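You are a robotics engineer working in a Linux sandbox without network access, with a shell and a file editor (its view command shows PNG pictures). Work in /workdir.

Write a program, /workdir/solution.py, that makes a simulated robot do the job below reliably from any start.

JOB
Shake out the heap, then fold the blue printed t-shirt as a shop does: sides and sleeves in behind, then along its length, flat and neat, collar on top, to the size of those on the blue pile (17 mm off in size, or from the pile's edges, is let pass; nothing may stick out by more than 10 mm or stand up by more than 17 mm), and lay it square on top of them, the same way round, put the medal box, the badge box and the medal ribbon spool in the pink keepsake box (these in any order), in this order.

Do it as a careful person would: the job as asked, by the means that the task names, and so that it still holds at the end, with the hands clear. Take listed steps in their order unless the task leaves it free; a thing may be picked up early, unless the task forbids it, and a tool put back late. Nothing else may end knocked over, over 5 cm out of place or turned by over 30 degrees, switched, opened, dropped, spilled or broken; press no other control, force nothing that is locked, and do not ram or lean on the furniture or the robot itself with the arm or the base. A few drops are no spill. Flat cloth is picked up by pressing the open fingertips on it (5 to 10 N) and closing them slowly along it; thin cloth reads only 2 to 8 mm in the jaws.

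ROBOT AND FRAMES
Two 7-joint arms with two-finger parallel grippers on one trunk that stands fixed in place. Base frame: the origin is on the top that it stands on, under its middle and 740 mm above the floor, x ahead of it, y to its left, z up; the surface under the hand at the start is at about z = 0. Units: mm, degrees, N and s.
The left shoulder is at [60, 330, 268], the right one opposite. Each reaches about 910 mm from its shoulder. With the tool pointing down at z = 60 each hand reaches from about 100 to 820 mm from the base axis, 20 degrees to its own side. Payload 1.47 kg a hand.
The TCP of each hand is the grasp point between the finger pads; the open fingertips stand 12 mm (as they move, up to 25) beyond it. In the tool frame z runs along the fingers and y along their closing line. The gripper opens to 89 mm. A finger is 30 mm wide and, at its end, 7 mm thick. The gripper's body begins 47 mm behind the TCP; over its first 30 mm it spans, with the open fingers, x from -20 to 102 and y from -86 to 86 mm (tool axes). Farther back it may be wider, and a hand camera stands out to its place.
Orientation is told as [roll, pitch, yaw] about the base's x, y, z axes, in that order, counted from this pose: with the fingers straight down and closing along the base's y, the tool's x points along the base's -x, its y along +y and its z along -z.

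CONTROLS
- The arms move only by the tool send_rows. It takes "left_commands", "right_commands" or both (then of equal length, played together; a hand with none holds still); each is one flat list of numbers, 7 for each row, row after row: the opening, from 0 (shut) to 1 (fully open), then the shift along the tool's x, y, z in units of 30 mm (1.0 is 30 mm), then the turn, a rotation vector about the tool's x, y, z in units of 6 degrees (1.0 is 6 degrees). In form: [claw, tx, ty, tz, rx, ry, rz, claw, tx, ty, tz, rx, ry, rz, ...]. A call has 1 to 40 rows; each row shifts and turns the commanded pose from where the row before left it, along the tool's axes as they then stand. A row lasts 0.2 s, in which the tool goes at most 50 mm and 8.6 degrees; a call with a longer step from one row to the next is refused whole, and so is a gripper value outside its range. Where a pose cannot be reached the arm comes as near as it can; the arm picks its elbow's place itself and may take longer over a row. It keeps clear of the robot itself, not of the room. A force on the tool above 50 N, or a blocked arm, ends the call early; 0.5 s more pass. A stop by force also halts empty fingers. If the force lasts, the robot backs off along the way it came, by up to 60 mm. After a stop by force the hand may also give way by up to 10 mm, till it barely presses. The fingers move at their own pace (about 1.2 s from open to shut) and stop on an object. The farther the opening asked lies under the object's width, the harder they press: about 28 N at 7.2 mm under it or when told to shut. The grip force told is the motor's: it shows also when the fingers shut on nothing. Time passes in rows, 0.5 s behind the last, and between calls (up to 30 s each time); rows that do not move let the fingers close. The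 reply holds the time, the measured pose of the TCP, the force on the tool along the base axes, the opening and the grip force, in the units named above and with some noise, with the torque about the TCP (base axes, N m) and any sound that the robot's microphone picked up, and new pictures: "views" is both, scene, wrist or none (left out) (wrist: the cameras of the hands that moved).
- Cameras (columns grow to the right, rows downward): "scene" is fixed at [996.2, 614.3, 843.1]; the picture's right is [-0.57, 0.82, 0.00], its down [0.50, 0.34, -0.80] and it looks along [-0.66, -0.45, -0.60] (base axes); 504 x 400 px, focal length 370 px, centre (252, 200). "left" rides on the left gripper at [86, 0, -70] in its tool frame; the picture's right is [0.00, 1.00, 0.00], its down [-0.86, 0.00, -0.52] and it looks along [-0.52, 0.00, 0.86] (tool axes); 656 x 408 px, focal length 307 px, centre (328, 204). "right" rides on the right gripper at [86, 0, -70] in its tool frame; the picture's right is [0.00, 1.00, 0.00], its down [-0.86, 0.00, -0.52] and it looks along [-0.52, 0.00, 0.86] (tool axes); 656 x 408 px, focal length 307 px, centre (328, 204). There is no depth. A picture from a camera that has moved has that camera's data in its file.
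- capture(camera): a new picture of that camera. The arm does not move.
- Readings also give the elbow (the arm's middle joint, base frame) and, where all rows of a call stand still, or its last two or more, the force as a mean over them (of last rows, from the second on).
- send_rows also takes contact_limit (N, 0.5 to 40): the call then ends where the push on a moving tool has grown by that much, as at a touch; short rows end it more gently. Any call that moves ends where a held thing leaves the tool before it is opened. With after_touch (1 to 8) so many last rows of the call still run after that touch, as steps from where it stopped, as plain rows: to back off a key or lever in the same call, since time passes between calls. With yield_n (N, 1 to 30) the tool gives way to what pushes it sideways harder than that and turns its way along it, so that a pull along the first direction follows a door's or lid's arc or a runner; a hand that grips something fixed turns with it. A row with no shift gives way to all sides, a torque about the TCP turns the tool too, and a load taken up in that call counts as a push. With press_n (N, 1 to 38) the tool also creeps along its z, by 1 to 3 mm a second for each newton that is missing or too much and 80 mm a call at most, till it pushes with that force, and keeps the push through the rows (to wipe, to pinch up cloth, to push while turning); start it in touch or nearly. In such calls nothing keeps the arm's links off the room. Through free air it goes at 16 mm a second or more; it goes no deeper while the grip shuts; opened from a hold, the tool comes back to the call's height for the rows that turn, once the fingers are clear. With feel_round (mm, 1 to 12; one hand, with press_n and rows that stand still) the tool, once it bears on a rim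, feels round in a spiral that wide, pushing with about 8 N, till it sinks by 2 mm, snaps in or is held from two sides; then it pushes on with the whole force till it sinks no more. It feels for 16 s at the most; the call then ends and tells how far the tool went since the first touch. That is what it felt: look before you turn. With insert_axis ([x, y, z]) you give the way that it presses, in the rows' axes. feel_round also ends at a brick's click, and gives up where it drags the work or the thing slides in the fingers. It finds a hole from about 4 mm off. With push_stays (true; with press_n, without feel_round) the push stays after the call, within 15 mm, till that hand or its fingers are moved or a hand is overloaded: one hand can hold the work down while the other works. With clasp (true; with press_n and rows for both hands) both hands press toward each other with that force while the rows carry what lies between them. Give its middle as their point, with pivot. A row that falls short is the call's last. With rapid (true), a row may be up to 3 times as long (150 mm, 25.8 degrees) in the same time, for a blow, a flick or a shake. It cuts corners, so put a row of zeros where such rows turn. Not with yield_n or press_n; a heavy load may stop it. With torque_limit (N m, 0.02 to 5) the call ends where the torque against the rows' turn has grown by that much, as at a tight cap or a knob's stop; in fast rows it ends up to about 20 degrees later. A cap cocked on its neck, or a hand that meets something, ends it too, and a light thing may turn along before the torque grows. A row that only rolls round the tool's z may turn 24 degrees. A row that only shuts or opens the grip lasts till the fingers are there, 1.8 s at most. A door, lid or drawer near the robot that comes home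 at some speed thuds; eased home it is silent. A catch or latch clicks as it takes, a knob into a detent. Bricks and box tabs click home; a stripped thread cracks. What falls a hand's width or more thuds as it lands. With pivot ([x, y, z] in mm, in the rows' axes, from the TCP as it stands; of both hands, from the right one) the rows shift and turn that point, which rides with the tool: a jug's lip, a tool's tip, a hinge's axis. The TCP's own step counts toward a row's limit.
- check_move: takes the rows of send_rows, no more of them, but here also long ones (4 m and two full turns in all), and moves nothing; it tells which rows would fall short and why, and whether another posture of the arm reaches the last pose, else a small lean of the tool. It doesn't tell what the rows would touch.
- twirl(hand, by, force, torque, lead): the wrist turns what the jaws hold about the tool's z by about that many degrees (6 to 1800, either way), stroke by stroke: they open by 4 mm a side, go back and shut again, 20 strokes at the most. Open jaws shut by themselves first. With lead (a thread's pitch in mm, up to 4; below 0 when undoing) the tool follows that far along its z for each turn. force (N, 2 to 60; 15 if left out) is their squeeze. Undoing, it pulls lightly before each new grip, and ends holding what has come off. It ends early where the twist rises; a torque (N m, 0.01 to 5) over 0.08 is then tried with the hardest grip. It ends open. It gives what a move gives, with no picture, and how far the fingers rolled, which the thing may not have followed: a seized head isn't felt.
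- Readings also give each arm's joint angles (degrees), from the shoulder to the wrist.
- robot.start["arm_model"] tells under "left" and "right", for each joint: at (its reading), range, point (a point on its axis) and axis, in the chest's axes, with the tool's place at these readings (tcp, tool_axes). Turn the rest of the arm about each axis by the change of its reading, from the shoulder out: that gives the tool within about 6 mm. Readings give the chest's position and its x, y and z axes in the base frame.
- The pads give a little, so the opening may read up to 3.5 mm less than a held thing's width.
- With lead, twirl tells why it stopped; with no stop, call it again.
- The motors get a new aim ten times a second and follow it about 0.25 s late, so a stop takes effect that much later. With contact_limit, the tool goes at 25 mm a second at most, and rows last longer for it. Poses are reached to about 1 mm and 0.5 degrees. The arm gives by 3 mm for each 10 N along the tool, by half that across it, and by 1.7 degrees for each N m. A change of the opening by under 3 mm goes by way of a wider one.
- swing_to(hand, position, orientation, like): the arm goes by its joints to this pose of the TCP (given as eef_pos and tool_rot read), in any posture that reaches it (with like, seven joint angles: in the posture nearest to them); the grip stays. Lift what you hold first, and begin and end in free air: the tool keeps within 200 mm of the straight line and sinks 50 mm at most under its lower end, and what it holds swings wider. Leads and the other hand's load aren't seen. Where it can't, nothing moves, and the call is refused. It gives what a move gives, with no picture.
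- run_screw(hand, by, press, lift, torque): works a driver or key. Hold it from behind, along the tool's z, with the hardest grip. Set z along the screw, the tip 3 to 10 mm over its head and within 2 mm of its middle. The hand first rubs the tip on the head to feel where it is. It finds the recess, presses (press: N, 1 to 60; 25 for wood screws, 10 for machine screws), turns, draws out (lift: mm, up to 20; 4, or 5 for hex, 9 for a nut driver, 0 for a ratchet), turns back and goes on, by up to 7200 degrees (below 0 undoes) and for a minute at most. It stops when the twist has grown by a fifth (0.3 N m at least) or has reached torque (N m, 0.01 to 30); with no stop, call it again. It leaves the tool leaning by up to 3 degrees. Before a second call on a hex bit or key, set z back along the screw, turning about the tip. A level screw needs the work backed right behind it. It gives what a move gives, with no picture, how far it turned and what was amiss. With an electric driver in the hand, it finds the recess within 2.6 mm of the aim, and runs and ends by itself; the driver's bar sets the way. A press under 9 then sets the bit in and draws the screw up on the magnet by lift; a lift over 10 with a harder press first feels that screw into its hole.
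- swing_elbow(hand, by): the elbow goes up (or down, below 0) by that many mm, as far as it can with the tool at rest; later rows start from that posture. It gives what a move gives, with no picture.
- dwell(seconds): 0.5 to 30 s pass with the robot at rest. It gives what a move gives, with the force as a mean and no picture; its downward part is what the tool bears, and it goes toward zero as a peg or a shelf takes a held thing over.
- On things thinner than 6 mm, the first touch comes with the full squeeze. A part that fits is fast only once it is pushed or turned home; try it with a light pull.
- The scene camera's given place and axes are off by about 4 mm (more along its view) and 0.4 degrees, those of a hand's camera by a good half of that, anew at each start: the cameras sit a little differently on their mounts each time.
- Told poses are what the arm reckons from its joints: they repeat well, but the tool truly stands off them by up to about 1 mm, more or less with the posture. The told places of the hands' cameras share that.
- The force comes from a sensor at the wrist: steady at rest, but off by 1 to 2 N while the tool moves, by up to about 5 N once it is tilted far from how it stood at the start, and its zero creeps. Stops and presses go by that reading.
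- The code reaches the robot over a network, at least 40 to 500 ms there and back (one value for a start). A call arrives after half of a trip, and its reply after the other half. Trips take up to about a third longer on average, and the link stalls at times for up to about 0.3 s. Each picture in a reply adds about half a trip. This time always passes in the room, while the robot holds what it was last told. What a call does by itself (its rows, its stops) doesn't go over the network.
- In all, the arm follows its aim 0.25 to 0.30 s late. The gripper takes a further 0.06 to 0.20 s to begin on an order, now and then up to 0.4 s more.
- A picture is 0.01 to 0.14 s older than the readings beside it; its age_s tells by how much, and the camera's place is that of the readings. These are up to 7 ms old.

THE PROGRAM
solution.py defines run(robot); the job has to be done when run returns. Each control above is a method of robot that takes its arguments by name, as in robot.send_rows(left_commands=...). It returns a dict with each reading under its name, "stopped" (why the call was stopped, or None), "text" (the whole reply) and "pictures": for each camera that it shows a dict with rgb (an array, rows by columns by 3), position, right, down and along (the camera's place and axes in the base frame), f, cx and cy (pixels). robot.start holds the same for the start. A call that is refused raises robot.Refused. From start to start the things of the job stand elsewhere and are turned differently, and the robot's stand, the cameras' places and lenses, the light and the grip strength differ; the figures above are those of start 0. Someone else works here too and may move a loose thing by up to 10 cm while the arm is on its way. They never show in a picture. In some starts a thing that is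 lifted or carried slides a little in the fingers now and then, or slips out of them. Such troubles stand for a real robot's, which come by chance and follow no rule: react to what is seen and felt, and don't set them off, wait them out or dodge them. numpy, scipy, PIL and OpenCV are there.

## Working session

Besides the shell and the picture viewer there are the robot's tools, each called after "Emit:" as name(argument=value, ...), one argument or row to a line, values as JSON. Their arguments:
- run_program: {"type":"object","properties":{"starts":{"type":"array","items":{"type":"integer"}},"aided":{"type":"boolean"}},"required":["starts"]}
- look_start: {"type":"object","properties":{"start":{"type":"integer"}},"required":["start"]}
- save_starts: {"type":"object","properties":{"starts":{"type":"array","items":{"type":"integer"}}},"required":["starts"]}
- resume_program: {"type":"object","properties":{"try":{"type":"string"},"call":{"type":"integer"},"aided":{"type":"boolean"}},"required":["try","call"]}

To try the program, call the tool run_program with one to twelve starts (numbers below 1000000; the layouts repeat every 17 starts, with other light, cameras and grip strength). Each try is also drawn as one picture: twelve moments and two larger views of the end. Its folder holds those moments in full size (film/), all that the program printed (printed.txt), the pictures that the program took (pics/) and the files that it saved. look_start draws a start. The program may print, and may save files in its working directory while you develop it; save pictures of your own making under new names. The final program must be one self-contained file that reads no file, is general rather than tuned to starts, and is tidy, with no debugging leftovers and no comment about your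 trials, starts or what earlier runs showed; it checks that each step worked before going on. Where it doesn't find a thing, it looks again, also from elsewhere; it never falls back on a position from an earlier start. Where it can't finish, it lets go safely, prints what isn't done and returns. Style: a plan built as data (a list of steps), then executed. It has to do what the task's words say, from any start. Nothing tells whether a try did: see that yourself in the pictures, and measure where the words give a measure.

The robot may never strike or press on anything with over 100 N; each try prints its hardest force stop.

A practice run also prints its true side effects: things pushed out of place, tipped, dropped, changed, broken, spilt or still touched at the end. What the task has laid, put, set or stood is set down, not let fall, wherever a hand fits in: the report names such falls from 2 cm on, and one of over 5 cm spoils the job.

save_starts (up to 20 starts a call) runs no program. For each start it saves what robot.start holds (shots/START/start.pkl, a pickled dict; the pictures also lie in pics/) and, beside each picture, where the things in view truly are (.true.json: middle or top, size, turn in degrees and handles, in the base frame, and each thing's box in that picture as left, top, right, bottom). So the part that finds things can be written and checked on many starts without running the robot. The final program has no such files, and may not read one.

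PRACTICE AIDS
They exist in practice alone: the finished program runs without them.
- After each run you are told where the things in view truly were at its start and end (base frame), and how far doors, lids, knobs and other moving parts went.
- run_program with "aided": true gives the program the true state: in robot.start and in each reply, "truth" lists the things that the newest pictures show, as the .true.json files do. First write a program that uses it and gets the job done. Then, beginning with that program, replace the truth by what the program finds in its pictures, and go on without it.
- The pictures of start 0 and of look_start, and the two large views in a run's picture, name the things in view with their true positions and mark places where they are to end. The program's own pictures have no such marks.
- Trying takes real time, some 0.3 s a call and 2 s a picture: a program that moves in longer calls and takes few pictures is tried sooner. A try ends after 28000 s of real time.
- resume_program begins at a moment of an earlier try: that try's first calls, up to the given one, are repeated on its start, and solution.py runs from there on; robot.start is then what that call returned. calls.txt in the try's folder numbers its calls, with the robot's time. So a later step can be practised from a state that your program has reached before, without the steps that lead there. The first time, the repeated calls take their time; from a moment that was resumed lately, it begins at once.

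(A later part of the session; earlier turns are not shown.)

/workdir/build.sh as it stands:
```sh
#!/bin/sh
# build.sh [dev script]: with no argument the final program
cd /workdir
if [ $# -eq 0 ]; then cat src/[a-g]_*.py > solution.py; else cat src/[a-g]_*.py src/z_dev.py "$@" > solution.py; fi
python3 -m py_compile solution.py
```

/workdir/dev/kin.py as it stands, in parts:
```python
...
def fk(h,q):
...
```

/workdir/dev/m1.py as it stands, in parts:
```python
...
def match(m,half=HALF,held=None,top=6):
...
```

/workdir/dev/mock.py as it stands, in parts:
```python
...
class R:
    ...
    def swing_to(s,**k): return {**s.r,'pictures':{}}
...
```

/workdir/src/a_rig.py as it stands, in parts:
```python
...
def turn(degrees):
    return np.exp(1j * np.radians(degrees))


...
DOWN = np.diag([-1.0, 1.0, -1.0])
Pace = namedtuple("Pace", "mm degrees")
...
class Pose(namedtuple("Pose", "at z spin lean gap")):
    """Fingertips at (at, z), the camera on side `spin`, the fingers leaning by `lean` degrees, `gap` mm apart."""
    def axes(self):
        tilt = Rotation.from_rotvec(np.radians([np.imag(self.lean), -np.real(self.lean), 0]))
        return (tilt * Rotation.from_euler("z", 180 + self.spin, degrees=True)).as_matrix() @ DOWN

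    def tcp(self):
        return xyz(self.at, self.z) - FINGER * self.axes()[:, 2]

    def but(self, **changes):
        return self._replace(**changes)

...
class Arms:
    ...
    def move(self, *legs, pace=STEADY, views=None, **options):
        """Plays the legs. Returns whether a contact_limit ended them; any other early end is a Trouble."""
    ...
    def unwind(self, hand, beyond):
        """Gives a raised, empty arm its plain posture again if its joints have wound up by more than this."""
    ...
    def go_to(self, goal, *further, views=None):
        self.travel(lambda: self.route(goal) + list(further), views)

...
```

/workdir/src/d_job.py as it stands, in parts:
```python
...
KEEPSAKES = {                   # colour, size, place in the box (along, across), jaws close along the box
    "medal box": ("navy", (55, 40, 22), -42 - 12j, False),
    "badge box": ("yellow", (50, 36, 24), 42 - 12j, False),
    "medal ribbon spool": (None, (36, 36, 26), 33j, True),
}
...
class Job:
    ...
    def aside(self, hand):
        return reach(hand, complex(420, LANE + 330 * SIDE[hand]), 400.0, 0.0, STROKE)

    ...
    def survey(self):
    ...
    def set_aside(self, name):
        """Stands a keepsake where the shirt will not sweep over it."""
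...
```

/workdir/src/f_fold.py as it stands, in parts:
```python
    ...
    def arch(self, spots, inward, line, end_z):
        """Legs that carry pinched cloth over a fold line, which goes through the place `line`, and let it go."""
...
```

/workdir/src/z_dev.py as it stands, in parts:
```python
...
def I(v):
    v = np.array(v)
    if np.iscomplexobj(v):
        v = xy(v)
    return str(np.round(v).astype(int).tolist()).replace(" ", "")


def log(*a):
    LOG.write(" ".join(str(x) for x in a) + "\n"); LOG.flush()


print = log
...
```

View /workdir/dev/v.png

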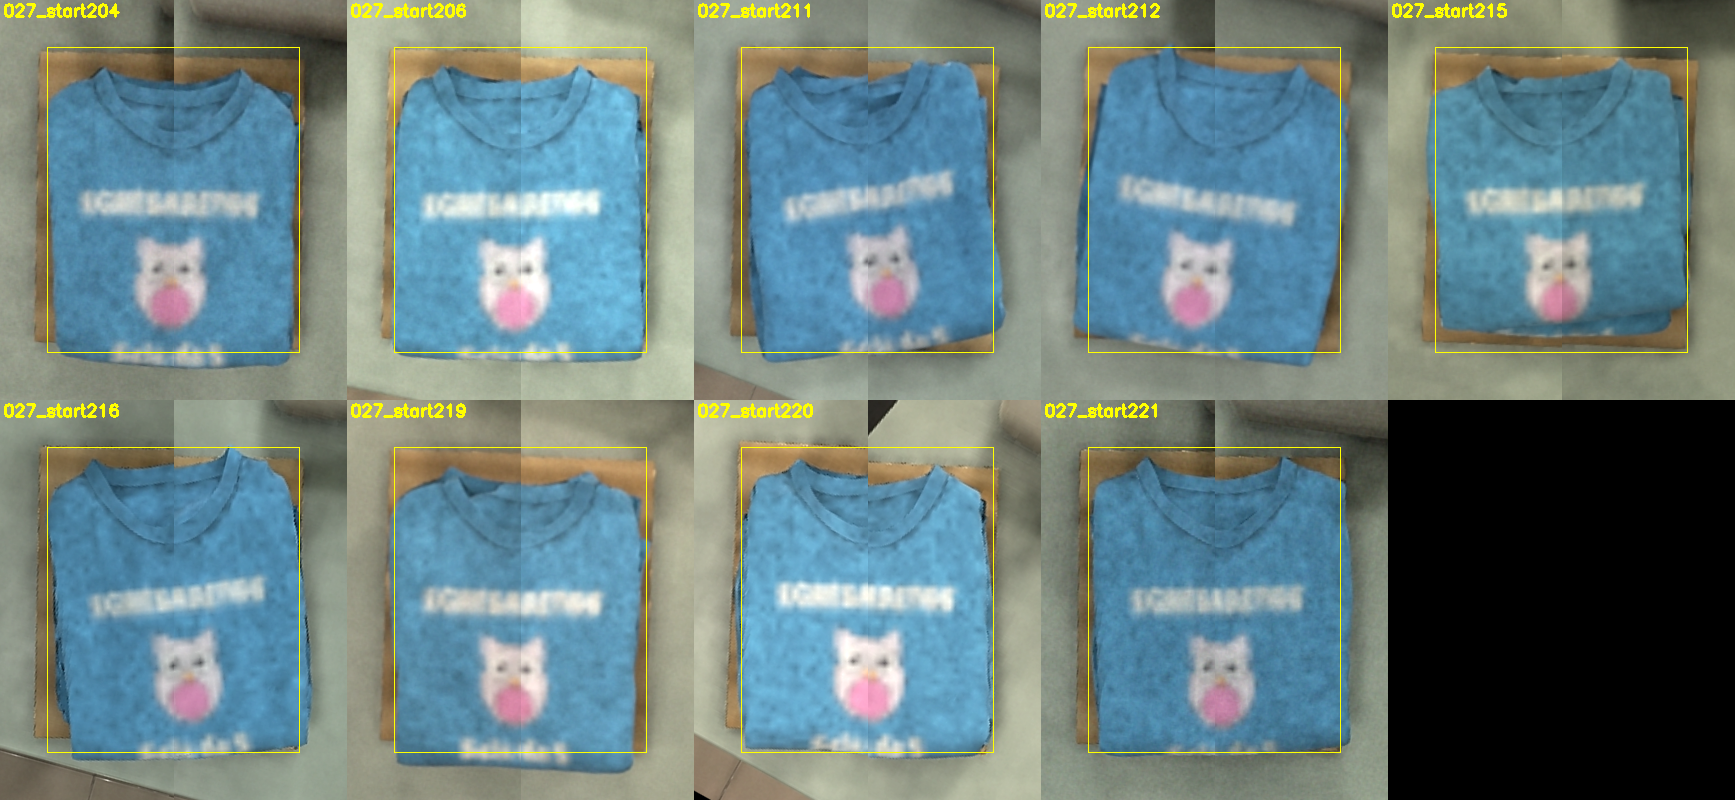

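```bash
cd /workdir && awk '/STEP lay the shirt/{p=1} p{print; n++} n>26{exit}' runs/027_start213/log.txt | grep -v "^LOOK\|^LIE" | sed -E 's/ t[0-9]+ w[0-9]+//' | cut -c1-420; echo; awk '/STEP fold the other/{p=1} p{print; n++} n>22{exit}' runs/027_start214/log.txt | grep -v "^LOOK" | sed -E 's/ t[0-9]+ w[0-9]+//' | cut -c1-360
```

```text
STEP lay the shirt on the pile call 118 t 313.1
  #119 stack:1442 |l [462,453,424] F[-1,1,0] g88.8 j[-34,-28,9,119,15,67,-28] 
  #120 look:821 |l [400,230,474] F[0,1,0] g88.8 j[-29,-45,26,116,21,81,-4] |r [400,-69,472] F[0,-1,0] g88.3 j[39,-20,6,104,-15,79,45] 
BLOCK [527,53] -179 228 183 beyond 3 widths [178,184,188,185]
HEM 63.0
HEM 67.0
PINCH take_corners l [593,120] z3 spin 91 lean 5 r [598,-12] z4 spin -89 lean 9
  #121 pinch:986 |l [596,122,26] F[0,-1,4] g60.8 j[-118,-54,125,95,52,64,81] |r [602,-14,27] F[-1,-1,8] g67.6 j[30,45,-4,86,15,50,107] 
  #122 pinch:990 |l [565,121,48] F[0,-1,0] g6.5 j[-111,-48,122,103,50,62,81] |r [567,-15,50] F[0,0,0] g6.0 j[32,37,-4,96,15,48,108] 
  #123 stack:1445 |l [446,251,258] F[0,1,-1] g6.5 j[-103,24,136,131,136,-43,-39] |r [432,116,257] F[0,0,0] g4.3 j[129,24,-80,116,0,36,149] 
  #124 stack:1445 |l [508,524,255] F[0,0,-1] g6.0 j[-94,69,108,102,125,-64,-104] |r [447,390,252] F[0,0,0] g4.3 j[95,64,-57,56,15,37,171] 
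  #125 stack:1449 |l [497,529,92] F[0,-1,1] g6.5 j[-83,67,86,104,116,-61,-98] |r [436,397,90] F[1,0,1] g4.3 j[86,72,-43,54,32,33,169] 
  #126 stack:1450 |l [428,560,99] F[0,0,-1] g30.4 j[-98,66,89,114,118,-61,-104] |r [372,427,94] F[0,-1,0] g30.4 j[91,73,-46,50,29,37,176]  !! right hand out of reach, approached as far as the arm can: row 7 (row 7: the arm would meet the other arm; short by 6.0 mm and 0.0 degrees)
could not lay the shirt on the pile: a pose was out of reach
  #127 release_keepsake:903 |r [372,427,130] F[0,0,0] g46.4 j[91,70,-46,50,28,40,176] 
  #128 put_down:1014 |l [420,425,403] F[0,0,0] g88.8 j[-59,18,61,74,165,-95,-175] |r [422,-251,423] F[0,0,0] g88.8 j[103,-47,-50,100,-36,110,49]  !! left hand out of reach, approached as far as the arm can: row 11 (row 11: joint 6, 7 at its end (1 is at the shoulder); short by 25.0 mm and 6.0 degrees)
  #129 unwind:299 |l [421,425,404] F[0,0,0] g88.8 j[-15,-20,-1,108,1,90,-10] |r [422,-251,423] F[0,0,0] g88.8 j[103,-47,-50,100,-36,110,49] 
  #130 unwind:299 |l [421,425,404] F[0,0,0] g88.8 j[-15,-20,-1,108,1,90,-10] |r [423,-251,424] F[0,0,0] g88.8 j[12,-18,1,103,0,95,12] 
  #131 put_down:1014 |l [420,410,425] F[0,0,0] g88.8 j[-13,-18,1,103,0,95,-13] |r [420,-249,425] F[0,0,0] g88.8 j[12,-18,1,103,0,95,12] 
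  #132 withdraw:1520 |l [420,410,426] F[0,0,0] g88.8 j[-13,-18,1,103,0,95,-13] |r [420,-250,425] F[0,0,0] g88.8 j[12,-18,1,103,0,95,12] 
STEP shake the shirt out and lay it flat call 132 t 360.9
PINCH take_off_pile l [487,416] z54 spin 65 lean 0
  #133 pinch:986 |l [490,416,80] F[-1,-1,9] g61.2 j[-19,8,7,135,-2,37,54] |r [420,-249,425] F[0,0,0] g88.8 j[12,-18,1,103,0,95,12] 
  #134 pinch:990 |l [487,417,128] F[0,0,0] g0.0 j[-19,1,7,133,0,45,53] STOP stopped in row 3 (left hand): the held thing left the tool; the commanded pose is now the measured o
could not shake the shirt out and lay it flat: stopped in row 3 (left hand): the held thing left the tool; the commanded pose is now the measured one
  #135 release_keepsake:903 |r [420,-249,425] F[0,0,0] g88.8 j[12,-18,1,103,0,95,12] 

STEP fold the other side in call 91 t 247.0
  #92 look:821 |l [400,230,474] F[0,0,1] g88.7 j[45,-38,-13,116,-21,81,33] |r [400,-72,474] F[1,1,0] g88.7 j[-79,28,143,101,-38,90,62] 
  #93 unwind:299 |l [400,230,474] F[0,0,0] g88.7 j[45,-38,-13,116,-21,81,33] |r [400,-69,473] F[1,1,0] g88.7 j[31,-21,12,104,-12,79,43] 
LIE [(714, -94)] [195,14] down beyond 0 neck [[61,-4],[-20,9]] hem 431 ext [[183,91],[234,95],[158,100],[160,96],[145,94]]
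  #94 check side_hold:1217 every row is in reach
PINCH fold_side l [313,-212] z7 spin -4 lean 18 own [216,135] r [591,-153] z10 spin -4 lean 0 own [136,408]
  #95 pinch:986 |l [305,-211,32] F[0,0,0] g34.7 j[62,35,8,104,-35,38,92] |r [591,-152,36] F[1,0,2] g34.7 j[20,32,-1,107,1,41,22] 
  #96 pinch:990 |l [306,-194,43] F[0,0,0] g4.3 j[62,32,8,109,-35,37,91] |r [592,-135,47] F[0,0,0] g4.3 j[21,32,-1,105,1,43,24] 
  #97 carry_over:1315 |l [308,31,40] F[0,0,1] g4.3 j[68,18,-39,161,-54,-38,85] |r [597,-71,44] F[0,1,1] g4.0 j[40,53,-10,70,-16,77,44] 
  #98 carry_over:1318 |l [310,58,120] F[0,0,0] g20.0 j[60,-5,-40,153,-108,-23,130] |r [599,-45,124] F[0,1,1] g19.6 j[42,52,-10,58,-15,90,42] 
STEP fold the shirt along its length call 98 t 267.5
  #99 look:821 |l [399,231,473] F[0,0,0] g88.7 j[-79,-31,55,84,-146,-89,164] |r [400,-71,474] F[1,0,0] g88.7 j[51,-20,-4,103,-19,81,48] 
  #100 unwind:299 |l [400,230,472] F[0,0,0] g88.7 j[20,-37,1,117,-8,78,21] |r [400,-70,473] F[1,1,0] g88.7 j[51,-20,-4,103,-19,81,48] 
BLOCK [410,2] -4 426 181 beyond 7 widths [183,179,184,184]
PINCH fold_length l [615,52] z4 spin 86 lean 6 r [606,-76] z4 spin -94 lean 6
  #101 pinch:986 |l [616,55,29] F[-1,0,5] g35.3 j[18,42,8,92,0,44,110] |r [607,-78,32] F[0,0,6] g35.3 j[34,39,-13,98,20,43,104] 
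  #102 pinch:990 |l [599,55,41] F[0,0,0] g4.0 j[18,38,8,97,1,43,111] |r [589,-77,41] F[0,0,0] g3.6 j[36,35,-14,102,20,42,104] 
  #103 carry_over:1315 |l [273,78,48] F[0,0,1] g3.6 j[14,-11,39,170,-14,3,153] |r [258,-54,45] F[1,0,0] g3.6 j[168,49,-76,161,76,17,117] 
  #104 carry_over:1318 |l [261,79,50] F[0,0,0] g19.6 j[19,-13,36,171,-11,4,153] |r [246,-53,48] F[1,1,0] g20.3 j[173,50,-78,162,74,18,122] STOP stopped in row 5 (right hand): the arm was blocked (upper arm on something outside); the commanded p !! right hand out of reach, approached as far as the arm can: row 5 (row 5: joint 1 at its end (1 is at the shoulde
could not fold the shirt along its length: stopped in row 5 (right hand): the arm was blocked (upper arm on something outside); the commanded pose is now the measured one
  #105 release_keepsake:903 |r [247,-53,60] F[1,1,0] g36.4 j[175,42,-84,165,56,13,133]  !! right hand out of reach, approached as far as the arm can: row 2 (row 2: joint 1 at its end (1 is at the shoulder); short by 30.0 mm and 0.0 degrees)
```

```bash
cd /workdir; grep -l swing_elbow dev/*.py runs/*/calls.txt 2>/dev/null | head
```

```text
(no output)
```

```bash
cd /workdir && python3 - <<'E'
import re,glob
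# joint stats: j1 extremes per caller
import collections
R=collections.defaultdict(list)
for f in sorted(glob.glob('runs/02[47]_*/log.txt')):
    for l in open(f):
        m=re.match(r'\s+#(\d+) (\w+):',l)
        if not m: continue
        for h,p,j in re.findall(r'\|([lr]) (\[[^]]*\]) F\S+ g\S+ j(\[[^]]*\])',l):
            j=eval(j); p=eval(p)
            if m[2] in('look','unwind','survey','find_board','put_down','withdraw','release_keepsake'): continue
            if abs(j[0])>110 or abs(j[2])>100: R[m[2],h].append((f[14:17],m[1],p,j))
for k,v in R.items():
    print(k,len(v))
    for e in v[:5]: print('    ',*e)
E
```

```text
('spread', 'r') 5
     102 39 [238, -88, 41] [-74, 14, 121, 162, -27, 28, 73]
     115 62 [596, -31, 41] [-116, -53, 132, 88, 43, 59, 95]
     118 123 [469, -50, 476] [166, -32, -92, 57, -37, 116, -34]
     118 124 [469, -50, 477] [166, -31, -93, 57, -36, 115, -35]
     118 125 [595, 0, 41] [172, -62, -122, 83, -55, 66, -30]
('let_go', 'r') 4
     102 40 [194, -89, 121] [-81, 38, 139, 162, -30, 52, 84]
     115 63 [640, -31, 119] [-123, -53, 131, 72, 39, 72, 98]
     118 46 [196, -9, 120] [-55, 25, 121, 149, -29, 48, 149]
     118 126 [638, -1, 121] [175, -66, -110, 65, -60, 83, -36]
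('pinch', 'r') 18
     103 80 [286, 290, 28] [-78, -60, 134, 76, 40, 58, 50]
     103 81 [287, 272, 40] [-76, -56, 134, 82, 38, 56, 49]
     105 58 [248, -34, 29] [-43, -14, 106, 152, 31, 28, 34]
     105 64 [241, 100, 28] [-54, -38, 120, 126, 49, 45, 33]
     105 65 [241, 99, 43] [-52, -36, 118, 126, 47, 46, 34]
('carry_over', 'r') 24
     103 82 [296, 40, 37] [-75, -16, 136, 143, 105, 20, -38]
     103 83 [297, 14, 117] [-85, 11, 142, 156, 49, 7, 7]
     103 94 [259, 7, 45] [-27, -28, 101, 159, -9, 2, 176]
     105 72 [234, 101, 36] [-65, -21, 135, 139, 100, 24, -22]
     105 73 [236, 74, 116] [-66, 6, 133, 151, 52, 10, 15]
('slide', 'l') 9
     103 98 [316, 74, 25] [152, -17, -112, 149, -34, 29, -20]
     103 99 [411, 106, 22] [176, -16, -145, 140, -20, 28, 146]
     103 100 [411, 105, 110] [151, -1, -118, 138, -1, 42, 133]
     113 148 [329, -120, 25] [-62, -58, 112, 111, 64, 61, 109]
     113 149 [410, 104, 16] [-89, -26, 126, 138, 41, 33, -96]
('stack', 'l') 39
     103 107 [425, 497, 172] [92, 31, -124, 146, 55, 51, 13]
     113 145 [439, 399, 422] [135, 38, -160, 123, 24, 72, -30]
     204 137 [430, 228, 267] [-103, 19, 140, 127, 140, -48, -31]
     204 138 [434, 534, 266] [-124, 50, 121, 130, 120, -47, -58]
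     204 140 [362, 524, 172] [-121, 47, 110, 135, 126, -53, -63]
('stereo', 'l') 2
     103 109 [509, 485, 312] [103, 26, -134, 126, 38, 55, -47]
     103 110 [509, 345, 312] [114, 41, -129, 132, 45, 59, -35]
('look_at_pile', 'l') 10
     103 112 [509, 415, 273] [108, 34, -128, 135, 45, 51, -45]
     204 142 [466, 547, 314] [-88, 62, 116, 99, 114, -85, -159]
     206 110 [472, 518, 312] [120, 23, -154, 130, 29, 54, -47]
     211 151 [478, 506, 313] [122, 23, -153, 130, 29, 53, -46]
     212 99 [456, 562, 314] [112, 21, -152, 128, 30, 56, -54]
('take', 'r') 12
     103 139 [620, -411, 124] [115, -63, -97, 97, -64, 81, 29]
     103 140 [619, -414, 61] [116, -67, -103, 100, -69, 75, 30]
     103 141 [619, -413, 29] [116, -69, -106, 100, -71, 72, 31]
     103 142 [618, -412, 35] [116, -69, -105, 100, -71, 72, 31]
     108 130 [649, -409, 126] [122, -61, -103, 90, -60, 79, 25]
('draw_aside', 'r') 2
     105 66 [236, 208, 117] [-59, -42, 119, 100, 41, 63, 45]
     113 69 [616, 203, 118] [-116, -69, 128, 46, 53, 65, 26]
('set_down', 'r') 22
     108 127 [542, -404, 34] [104, -62, -103, 119, -70, 66, 37]
     112 136 [550, -409, 54] [119, -54, -112, 104, -53, 78, 14]
     112 137 [550, -408, 32] [120, -56, -114, 104, -55, 76, 15]
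     112 138 [550, -408, 134] [116, -48, -105, 101, -46, 85, 12]
     112 144 [628, -390, 56] [123, -57, -114, 99, -58, 65, 15]
('pinch', 'l') 12
     112 107 [604, 83, 27] [-116, -60, 122, 88, 57, 69, 84]
     112 108 [574, 82, 48] [-109, -56, 118, 95, 56, 69, 83]
     118 121 [591, 216, 28] [-123, -45, 129, 108, 46, 50, 70]
     118 122 [592, 216, 78] [-119, -40, 123, 108, 42, 55, 73]
     204 135 [595, 157, 27] [-120, -51, 126, 99, 50, 61, 84]
('carry_over', 'l') 6
     113 143 [281, -62, 44] [132, 29, -54, 151, 32, -9, 141]
     113 144 [254, -61, 124] [172, 33, -93, 153, 33, 10, 141]
     213 112 [246, 7, 116] [-68, 35, 106, 163, -60, 12, 96]
     215 72 [242, -8, 116] [-78, 22, 134, 165, 18, 5, 37]
     220 109 [344, 122, 38] [119, -32, -88, 163, 60, -9, -42]
('spread', 'l') 1
     118 125 [595, 201, 40] [-116, -50, 121, 106, 52, 57, 71]
('let_go', 'l') 1
     118 126 [638, 202, 120] [-122, -49, 117, 92, 46, 68, 76]
('stack', 'r') 10
     204 137 [431, 89, 265] [142, 18, -93, 122, -1, 32, 141]
     206 105 [435, 86, 272] [142, 18, -94, 121, 0, 33, 138]
     211 146 [441, 106, 262] [132, 17, -83, 120, -1, 30, 138]
     212 94 [422, 63, 280] [154, 23, -107, 125, 7, 35, 133]
     213 123 [432, 116, 257] [129, 24, -80, 116, 0, 36, 149]
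('take_corners', 'l') 2
     215 83 [677, 70, 118] [-136, -63, 128, 52, 48, 87, 94]
     216 91 [653, 118, 118] [-128, -54, 126, 74, 45, 78, 87]
```

```bash
cd /workdir && cat > dev/e14.py <<'E'
@guarded
def run(robot):
    job = Job(robot); job.survey(); arms = job.arms
    for name in KEEPSAKES: job.set_aside(name)
    def elbow(hand, by):
        t = SPY.t; arms.reply = r = robot.swing_elbow(hand=hand, by=by); log("ELBOW", by, I(r[hand + "_elbow"]), round(SPY.t - t, 1), r["text"].split("\n")[0][:150], r[hand + "_tool_rot"], r[hand + "_eef_pos"])
    def posture(hand, pose, like):
        arms.go_to({hand: pose.but(z=160.0)})
        arms.reply = robot.swing_to(hand=hand, position=pose.but(z=160.0).tcp().tolist(), orientation=Rotation.from_matrix(pose.axes() @ DOWN).as_euler("xyz", degrees=True).tolist(), like=[float(a) for a in like])
        arms.move({hand: pose})
    arms.go_to({"left": job.aside("left")})
    way = turn(-4)
    for mode in ("plain", "up", "split", "mid"):
        log("MODE", mode)
        pose = Pose(589 - 77j, 16.0, -94.0, 6j * way, 0.0)
        try:
            posture("right", pose, [40, 30, -18, 102, 22, 42, 104]); log("elbow", I(arms.reply["right_elbow"]))
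            if mode == "up": elbow("right", 200)
            legs = job.arch({"right": pose.but(z=4.0)}, -way, 432 - 66j, 24.0)
            if mode == "split":
                for leg in legs: arms.move(leg, pace=Pace(30, 8)); log("elbow", I(arms.reply["right_elbow"]))
            elif mode == "mid":
                arms.move(*legs[:4], pace=Pace(30, 8)); elbow("right", 200); arms.move(*legs[4:-3], pace=Pace(30, 8)); log("elbow", I(arms.reply["right_elbow"])); arms.move(*legs[-3:])
            else:
                arms.move(*legs[:-3], pace=Pace(30, 8)); log("elbow", I(arms.reply["right_elbow"])); arms.move(*legs[-3:])
        except Trouble as t:
            log("TROUBLE", t)
            elbow("right", 200); elbow("right", 200)
        try: arms.go_to({"right": job.aside("right")})
        except Trouble as t: log("TROUBLE", t)
        arms.now["right"] = arms.now["right"].but(gap=20.0); arms.unwind("right", 0)
E
./build.sh dev/e14.py
```

```text
(no output)
```

Emit:
run_program(
  starts=[214],
  aided=true,
)

```text
start 214: the program ran to its end; ended at 110 s after 59 calls; force stops 0; side effects: pressed on copier with the arm or base; picture: runs/028_start214/film.png
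truly, at the start (base frame, mm): blue printed t-shirt middle [475.0, 102.0, 33.0], its own corners (two of the hem, then the upper outer ends) [[555.0, 110.0, 2.0], [482.0, 93.0, 1.0], [429.0, 202.0, 1.0], [531.0, 32.0, 1.0]], the middle of its top edge [383.0, 126.0, 2.0], 20% lying open; medal box middle [496.0, -179.0, 19.0], turned 75.0 degrees; keepsake box top [585.0, -384.0, 4.0], turned 102.0 degrees; badge box middle [515.0, -109.0, 20.0], turned 75.0 degrees; medal ribbon spool middle [581.0, -165.0, 21.0], turned 75.0 degrees; keepsake board middle [538.0, -153.0, 4.0], turned 75.0 degrees; folded blue t-shirt middle [495.0, 401.0, 39.0], turned 82.0 degrees; folded blue t-shirt middle [492.0, 398.0, 18.0], turned 81.0 degrees; shirt board middle [491.0, 399.0, 4.0], turned 81.0 degrees
truly, at the end (base frame, mm): blue printed t-shirt middle [475.0, 102.0, 33.0], its own corners (two of the hem, then the upper outer ends) [[555.0, 110.0, 2.0], [482.0, 93.0, 1.0], [429.0, 202.0, 1.0], [531.0, 32.0, 1.0]], the middle of its top edge [383.0, 126.0, 2.0], 20% lying open; medal box middle [311.0, -410.0, 11.0], turned 90.0 degrees; keepsake box top [585.0, -384.0, 4.0], turned 102.0 degrees; badge box middle [395.0, -410.0, 12.0], turned 90.0 degrees; medal ribbon spool middle [349.0, -350.0, 13.0], turned 75.0 degrees; folded blue t-shirt middle [495.0, 401.0, 39.0], turned 82.0 degrees; folded blue t-shirt middle [492.0, 398.0, 18.0], turned 81.0 degrees; shirt board middle [491.0, 399.0, 4.0], turned 81.0 degrees; keepsake board middle [538.0, -153.0, 4.0], turned 75.0 degrees
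```

```bash
cd /workdir; awk '/MODE/{p=1} p' runs/028_start214/log.txt | sed -E 's/\|l [^|]*//; s/ F\[[^]]*\]//' | cut -c1-300
```

```text
MODE plain
  #24 posture:1710 t56 w105 |r [588,-81,186] g0.0 j[9,23,17,96,-2,59,120] 
  #25 posture:1711 t58 w109 |r [588,-80,185] g0.0 j[24,22,-1,96,6,59,114] 
  #26 posture:1712 t59 w112 |r [589,-79,41] g0.0 j[24,34,0,103,8,41,112] 
elbow [250,-245,481]
  #27 run:1727 t65 w121 |r [281,-59,96] g0.0 j[174,50,-97,162,63,29,115] STOP stopped in row 19 (right hand): the arm was blocked (upper arm on something outside); the commanded 
TROUBLE stopped in row 19 (right hand): the arm was blocked (upper arm on something outside); the commanded pose is now the measured one
  #28 elbow:1708 t66 w124 |r [281,-59,96] g0.0 j[175,45,-99,162,57,25,119]  !! right hand out of reach, approached as far as the arm can: row 1
ELBOW 200 [-137,-260,480] 0.9 time_s: 65.9 [-25.4, -5.8, 87.1] [280.6, -58.7, 95.8]
  #29 elbow:1708 t67 w126 |r [281,-59,96] g0.0 j[175,45,-99,162,57,25,119]  !! right hand out of reach, approached as far as the arm can: row 1
ELBOW 200 [-137,-260,480] 0.9 time_s: 66.8 [-25.4, -5.8, 87.1] [280.6, -58.8, 95.9]
  #30 run:1731 t69 w128 |r [292,-61,110] g0.0 j[172,52,-101,160,62,33,112] STOP stopped in row 1 (right hand): the arm was blocked (upper arm on something outside); the commanded p
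TROUBLE stopped in row 1 (right hand): the arm was blocked (upper arm on something outside); the commanded pose is now the measured one
MODE up
  #31 posture:1710 t71 w132 |r [292,-60,131] g14.8 j[175,53,-107,160,56,36,114] STOP stopped in row 2 (right hand): the arm was blocked (upper arm on something outside); the commanded p
TROUBLE stopped in row 2 (right hand): the arm was blocked (upper arm on something outside); the commanded pose is now the measured one
  #32 elbow:1708 t72 w134 |r [292,-60,131] g14.8 j[175,53,-107,160,56,36,114]  !! right hand out of reach, approached as far as the arm can: row 1
ELBOW 200 [-158,-261,458] 1.0 time_s: 72.2 [-24.1, -6.6, 86.6] [292.4, -60.5, 130.9]
  #33 elbow:1708 t73 w134 |r [292,-60,131] g14.8 j[175,53,-107,160,56,36,114]  !! right hand out of reach, approached as far as the arm can: row 1
ELBOW 200 [-158,-261,458] 0.9 time_s: 73.1 [-24.1, -6.6, 86.6] [292.4, -60.4, 130.9]
  #34 run:1731 t75 w137 |r [304,-61,144] g32.0 j[172,53,-110,158,56,38,112] STOP stopped in row 2 (right hand): the arm was blocked (upper arm on something outside); the commanded p
TROUBLE stopped in row 2 (right hand): the arm was blocked (upper arm on something outside); the commanded pose is now the measured one
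MODE split
  #35 posture:1710 t76 w139 |r [588,-80,184] g0.0 j[71,38,-63,93,42,71,94] 
  #36 posture:1711 t78 w143 |r [589,-80,185] g0.0 j[24,22,-1,96,6,60,114] 
  #37 posture:1712 t80 w145 |r [588,-80,40] g0.0 j[24,34,0,103,8,40,112] 
elbow [249,-245,482]
  #38 run:1723 t81 w147 |r [575,-80,76] g0.0 j[27,26,-2,110,6,38,114] 
elbow [220,-252,507]
  #39 run:1723 t82 w149 |r [540,-77,120] g0.0 j[30,16,-3,119,3,36,119] 
elbow [173,-267,536]
  #40 run:1723 t84 w151 |r [487,-72,150] g0.0 j[34,4,-3,131,-3,33,128] 
elbow [119,-293,557]
  #41 run:1723 t85 w153 |r [426,-68,162] g0.0 j[36,-8,1,142,-10,30,139] 
elbow [70,-322,565]
  #42 run:1723 t86 w155 |r [364,-64,155] g0.0 j[36,-16,8,153,-17,28,152] 
elbow [29,-343,564]
  #43 run:1723 t87 w157 |r [312,-61,130] g0.0 j[34,-21,18,161,-23,23,166] 
elbow [4,-349,560]
  #44 run:1723 t88 w158 |r [276,-58,91] g0.0 j[14,-23,47,167,-21,13,175] 
elbow [-28,-312,552]
  #45 run:1723 t89 w160 |r [268,-58,66] g0.0 j[-3,-25,70,168,-15,6,176]  !! right hand out of reach, approached as far as the arm can: row 2 (row 2: the arm would meet the robot's body; short by 21.0 mm and 2.0 degrees)
TROUBLE a pose was out of reach
  #46 elbow:1708 t90 w161 |r [268,-58,66] g0.0 j[-3,-25,70,168,-15,6,176]  !! right hand out of reach, approached as far as the arm can: row 1
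ELBOW 200 [-45,-275,541] 0.9 time_s: 90.2 [-28.4, -5.5, 87.7] [268.4, -57.7, 65.9]
  #47 elbow:1708 t91 w162 |r [268,-58,66] g0.0 j[-3,-25,70,168,-15,6,176]  !! right hand out of reach, approached as far as the arm can: row 1
ELBOW 200 [-45,-275,541] 0.9 time_s: 91.1 [-28.4, -5.5, 87.7] [268.4, -57.6, 65.9]
  #48 run:1731 t93 w167 |r [418,-251,424] g88.7 j[40,-20,-22,103,-7,96,20] 
  #49 unwind:299 t95 w170 |r [420,-250,425] g88.7 j[12,-18,0,103,0,95,13] 
MODE mid
  #50 posture:1710 t97 w173 |r [588,-80,184] g0.0 j[17,22,8,96,3,59,116] 
  #51 posture:1711 t98 w174 |r [589,-80,185] g0.0 j[24,22,-1,96,7,59,114] 
  #52 posture:1712 t99 w176 |r [589,-80,41] g0.0 j[24,34,0,103,9,40,111] 
elbow [249,-245,481]
  #53 run:1725 t102 w181 |r [425,-68,162] g0.0 j[36,-8,0,142,-10,30,139] 
  #54 elbow:1708 t103 w183 |r [425,-68,162] g0.0 j[37,-8,0,142,-10,30,139]  !! right hand out of reach, approached as far as the arm can: row 1
ELBOW 200 [70,-322,565] 0.9 time_s: 102.6 [-15.1, -6.1, 86.9] [425.4, -68.3, 161.6]
  #55 run:1725 t105 w187 |r [268,-58,66] g0.0 j[-3,-25,70,169,-13,5,176]  !! right hand out of reach, approached as far as the arm can: row 9 (row 9: the arm would meet the robot's body; short by 21.0 mm and 2.0 degrees)
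TROUBLE a pose was out of reach
  #56 elbow:1708 t106 w189 |r [268,-58,66] g0.0 j[-3,-25,70,169,-13,5,176]  !! right hand out of reach, approached as far as the arm can: row 1
ELBOW 200 [-46,-275,541] 0.9 time_s: 105.9 [-28.4, -5.9, 87.5] [268.0, -57.8, 65.7]
  #57 elbow:1708 t107 w190 |r [268,-58,66] g0.0 j[-3,-25,70,169,-13,5,176]  !! right hand out of reach, approached as far as the arm can: row 1
ELBOW 200 [-46,-275,541] 0.9 time_s: 106.8 [-28.4, -5.9, 87.5] [268.0, -57.7, 65.8]
  #58 run:1731 t109 w194 |r [420,-249,425] g88.7 j[40,-20,-21,103,-7,96,20] 
  #59 unwind:299 t110 w196 |r [420,-250,425] g88.7 j[12,-18,0,103,0,95,12] 
END t 110.5 wall 195
```

```bash
cd /workdir/dev && cat > el.py <<'E'
import re,glob,collections,sys
from kin import *
R=collections.defaultdict(list)
for f in sorted(sum((glob.glob(f'/workdir/runs/{a}*/log.txt') for a in sys.argv[1:]),[])):
    step=''
    for l in open(f):
        if l.startswith('STEP'): step=' '.join(l.split()[1:5])[:14]
        m=re.match(r'\s+#(\d+) (\w+):',l)
        if not m: continue
        for h,p,j in re.findall(r'\|([lr]) (\[[^]]*\]) F\S+ g\S+ j(\[[^]]*\])',l):
            j=eval(j); e=fk({'l':'left','r':'right'}[h],j)[2][3]
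            R[h,step,m[2]].append((round(e[0]),round(e[2]),f.split('start')[1][:3],m[1],p,j))
for k,v in sorted(R.items()):
    v.sort(); lim=sum(abs(e[5][6])>168 or abs(e[5][0])>165 or e[5][5]<-88 for e in v)
    if v[0][0]<-70 or lim or min(e[1] for e in v)<330: print(*k,'| n',len(v),'at limit',lim,'x',[e[0] for e in v[:4]],'minz',min(e[1] for e in v),'|',*v[0][2:])
E
python3 el.py 024 027 | tr -d ',' | cut -c1-200
```

```text
l find the pile  survey | n 26 at limit 0 x [-71 -45 -44 -44] minz 522 | 102 3 [419330453] [27 -41 -16 121 -16 75 14]
l fold one side  look | n 24 at limit 0 x [-86 -86 -84 -80] minz 515 | 116 76 [400230474] [-8 -40 17 116 7 78 8]
l fold the other look | n 23 at limit 0 x [-75 -70 -67 -47] minz 488 | 219 85 [398231474] [15 -38 4 117 -5 77 19]
l fold the other unwind | n 24 at limit 0 x [-75 -70 -67 -67] minz 492 | 219 86 [398231474] [15 -38 4 117 -5 78 19]
l fold the shirt carry_over | n 38 at limit 1 x [-123 -89 -66 -33] minz 334 | 219 96 [239156129] [8 -46 34 167 36 59 102]
l fold the shirt look | n 20 at limit 1 x [-87 -87 -84 -84] minz 484 | 212 85 [400229473] [-7 -40 16 117 7 77 8]
l fold the shirt put_down | n 4 at limit 0 x [-71 -46 -27 13] minz 520 | 214 109 [26278233] [39 -42 14 155 5 52 134]
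l fold the shirt withdraw | n 3 at limit 0 x [-71 -71 13] minz 520 | 214 110 [26278233] [39 -42 14 155 5 52 134]
l lay the shirt  look | n 29 at limit 0 x [-89 -88 -88 -86] minz 476 | 115 103 [399231473] [-11 -41 18 117 10 78 6]
l lay the shirt  put_down | n 2 at limit 1 x [21 158] minz 539 | 213 131 [420410425] [-13 -18 1 103 0 95 -13]
l lay the shirt  slide | n 18 at limit 1 x [-23 -19 61 73] minz 407 | 220 120 [3508424] [-56 -48 101 142 68 53 75]
l lay the shirt  stack | n 82 at limit 0 x [-118 -108 -106 -104] minz 379 | 220 127 [420172254] [153 55 -129 152 47 45 82]
l lay the shirt  unwind | n 11 at limit 0 x [-85 -68 -67 -67] minz 515 | 220 119 [400229473] [-22 -43 24 117 16 80 0]
l shake the shir draw_aside | n 74 at limit 0 x [-104 -98 -90 -80] minz 343 | 116 74 [219200118] [4 -42 31 166 27 68 13]
l shake the shir hang_by_tip | n 46 at limit 0 x [-74 -65 -55 -55] minz 530 | 116 29 [2307986] [0 -32 61 159 41 46 26]
l shake the shir let_go | n 106 at limit 0 x [-150 -149 -144 -139] minz 442 | 107 52 [203227120] [-3 -54 34 170 31 75 93]
l shake the shir look | n 265 at limit 0 x [-88 -88 -88 -88] minz 460 | 213 159 [400230472] [-5 -40 15 117 6 77 9]
l shake the shir pinch | n 378 at limit 0 x [-96 -89 -82 -51] minz 355 | 211 104 [23619282] [4 -38 50 167 23 52 116]
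l shake the shir put_down | n 67 at limit 0 x [-116 -71 -71 -71] minz 507 | 110 31 [22980175] [6 -43 46 152 33 65 28]
l shake the shir unwind | n 31 at limit 0 x [-87 -86 -84 -77] minz 508 | 204 26 [399230472] [-17 -42 21 117 14 79 2]
l shake the shir withdraw | n 10 at limit 0 x [-71 -71 -71 12] minz 520 | 214 118 [26278233] [39 -42 14 155 5 52 134]
r fold one side  carry_over | n 42 at limit 2 x [-23 35 37 65] minz 485 | 118 90 [228-136115] [28 -29 -5 168 41 55 -7]
r fold the other look | n 23 at limit 2 x [-45 -13 25 64] minz 456 | 113 134 [400-70473] [-14 -31 40 104 9 78 26]
r fold the shirt carry_over | n 38 at limit 6 x [-163 -154 -138 -124] minz 334 | 214 104 [246-5348] [173 50 -78 162 74 18 122]
r fold the shirt put_down | n 4 at limit 3 x [-139 -136 -135 26] minz 479 | 214 108 [249-5262] [175 43 -84 165 58 14 131]
r fold the shirt release_keepsake | n 2 at limit 1 x [-135 18] minz 482 | 214 105 [247-5360] [175 42 -84 165 56 13 133]
r fold the shirt withdraw | n 3 at limit 2 x [-142 -139 30] minz 475 | 214 111 [250-5163] [175 44 -84 164 59 15 130]
r lay the shirt  release_keepsake | n 1 at limit 1 x [93] minz 334 | 213 127 [372427130] [91 70 -46 50 28 40 176]
r lay the shirt  stack | n 64 at limit 11 x [-8 -1 0 20] minz 310 | 212 94 [42263280] [154 23 -107 125 7 35 133]
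r lay the shirt  unwind | n 11 at limit 1 x [-139 -102 -5 3] minz 474 | 220 117 [26126125] [172 46 -94 150 37 29 144]
r put the badge  set_down | n 48 at limit 0 x [130 145 149 150] minz 311 | 103 137 [517-404135] [94 -61 -86 121 -63 79 36]
r put the badge  take | n 67 at limit 0 x [-20 -11 -7 -5] minz 310 | 113 183 [347-354125] [59 -57 -63 157 -53 70 38]
r put the medal  release_keepsake | n 3 at limit 0 x [-102 -41 96] minz 417 | 112 130 [309-414134] [41 -65 -58 160 -52 75 24]
r put the medal  search | n 6 at limit 0 x [-74 -36 -29 -26] minz 500 | 211 201 [430-230403] [-35 -47 34 126 27 71 -8]
r put the medal  set_down | n 96 at limit 0 x [56 69 74 77] minz 284 | 103 129 [433-401135] [78 -65 -76 138 -63 81 39]
r put the medal  take | n 143 at limit 0 x [-98 -97 -97 -92] minz 249 | 113 175 [311-412124] [34 -54 -55 162 -46 65 108]
r shake the shir draw_aside | n 74 at limit 0 x [-117 -87 -85 -84] minz 343 | 105 60 [249-195118] [-2 -45 38 166 32 62 6]
r shake the shir find_board | n 36 at limit 4 x [-156 -155 -143 -141] minz 461 | 214 120 [255-4871] [176 48 -86 163 63 20 126]
r shake the shir let_go | n 106 at limit 1 x [-137 -127 -112 -105] minz 371 | 115 53 [208-191119] [10 -50 31 170 30 66 16]
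r shake the shir look | n 265 at limit 1 x [-58 -56 -56 -56] minz 352 | 113 65 [400-70474] [-33 -41 47 103 24 82 14]
r shake the shir pinch | n 385 at limit 2 x [-98 -91 -72 -52] minz 343 | 102 101 [228-8378] [-7 -38 69 159 49 50 106]
r shake the shir put_down | n 69 at limit 6 x [-161 -161 -154 -149] minz 454 | 214 123 [257-4873] [175 50 -86 162 65 22 124]
r shake the shir release_keepsake | n 9 at limit 2 x [-158 -145 -95 11] minz 457 | 214 122 [256-4872] [175 49 -86 163 64 21 125]
r shake the shir spread | n 408 at limit 3 x [-3 -2 6 11] minz 381 | 105 38 [238-12139] [6 -18 51 167 31 28 29]
r shake the shir unwind | n 31 at limit 1 x [-83 -48 -47 -42] minz 352 | 215 144 [344-183403] [35 -46 1 133 -14 74 38]
r shake the shir withdraw | n 10 at limit 3 x [-154 -151 -151 11] minz 463 | 214 126 [255-4772] [175 48 -88 162 63 22 125]
r stand the badg search | n 1 at limit 0 x [-71] minz 535 | 214 15 [430-230404] [3 -36 11 128 1 65 13]
r stand the meda search | n 7 at limit 0 x [-79 -79 -69 -67] minz 530 | 213 25 [428-229401] [-4 -38 16 129 6 64 9]
r stand the meda set_down | n 148 at limit 0 x [-92 -91 -90 -77] minz 457 | 116 8 [310-410135] [14 -42 -34 163 -27 56 4]
r stand the meda take | n 217 at limit 0 x [-75 -67 -1 6] minz 463 | 215 25 [280-385125] [13 -38 -31 163 -17 62 29]
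```

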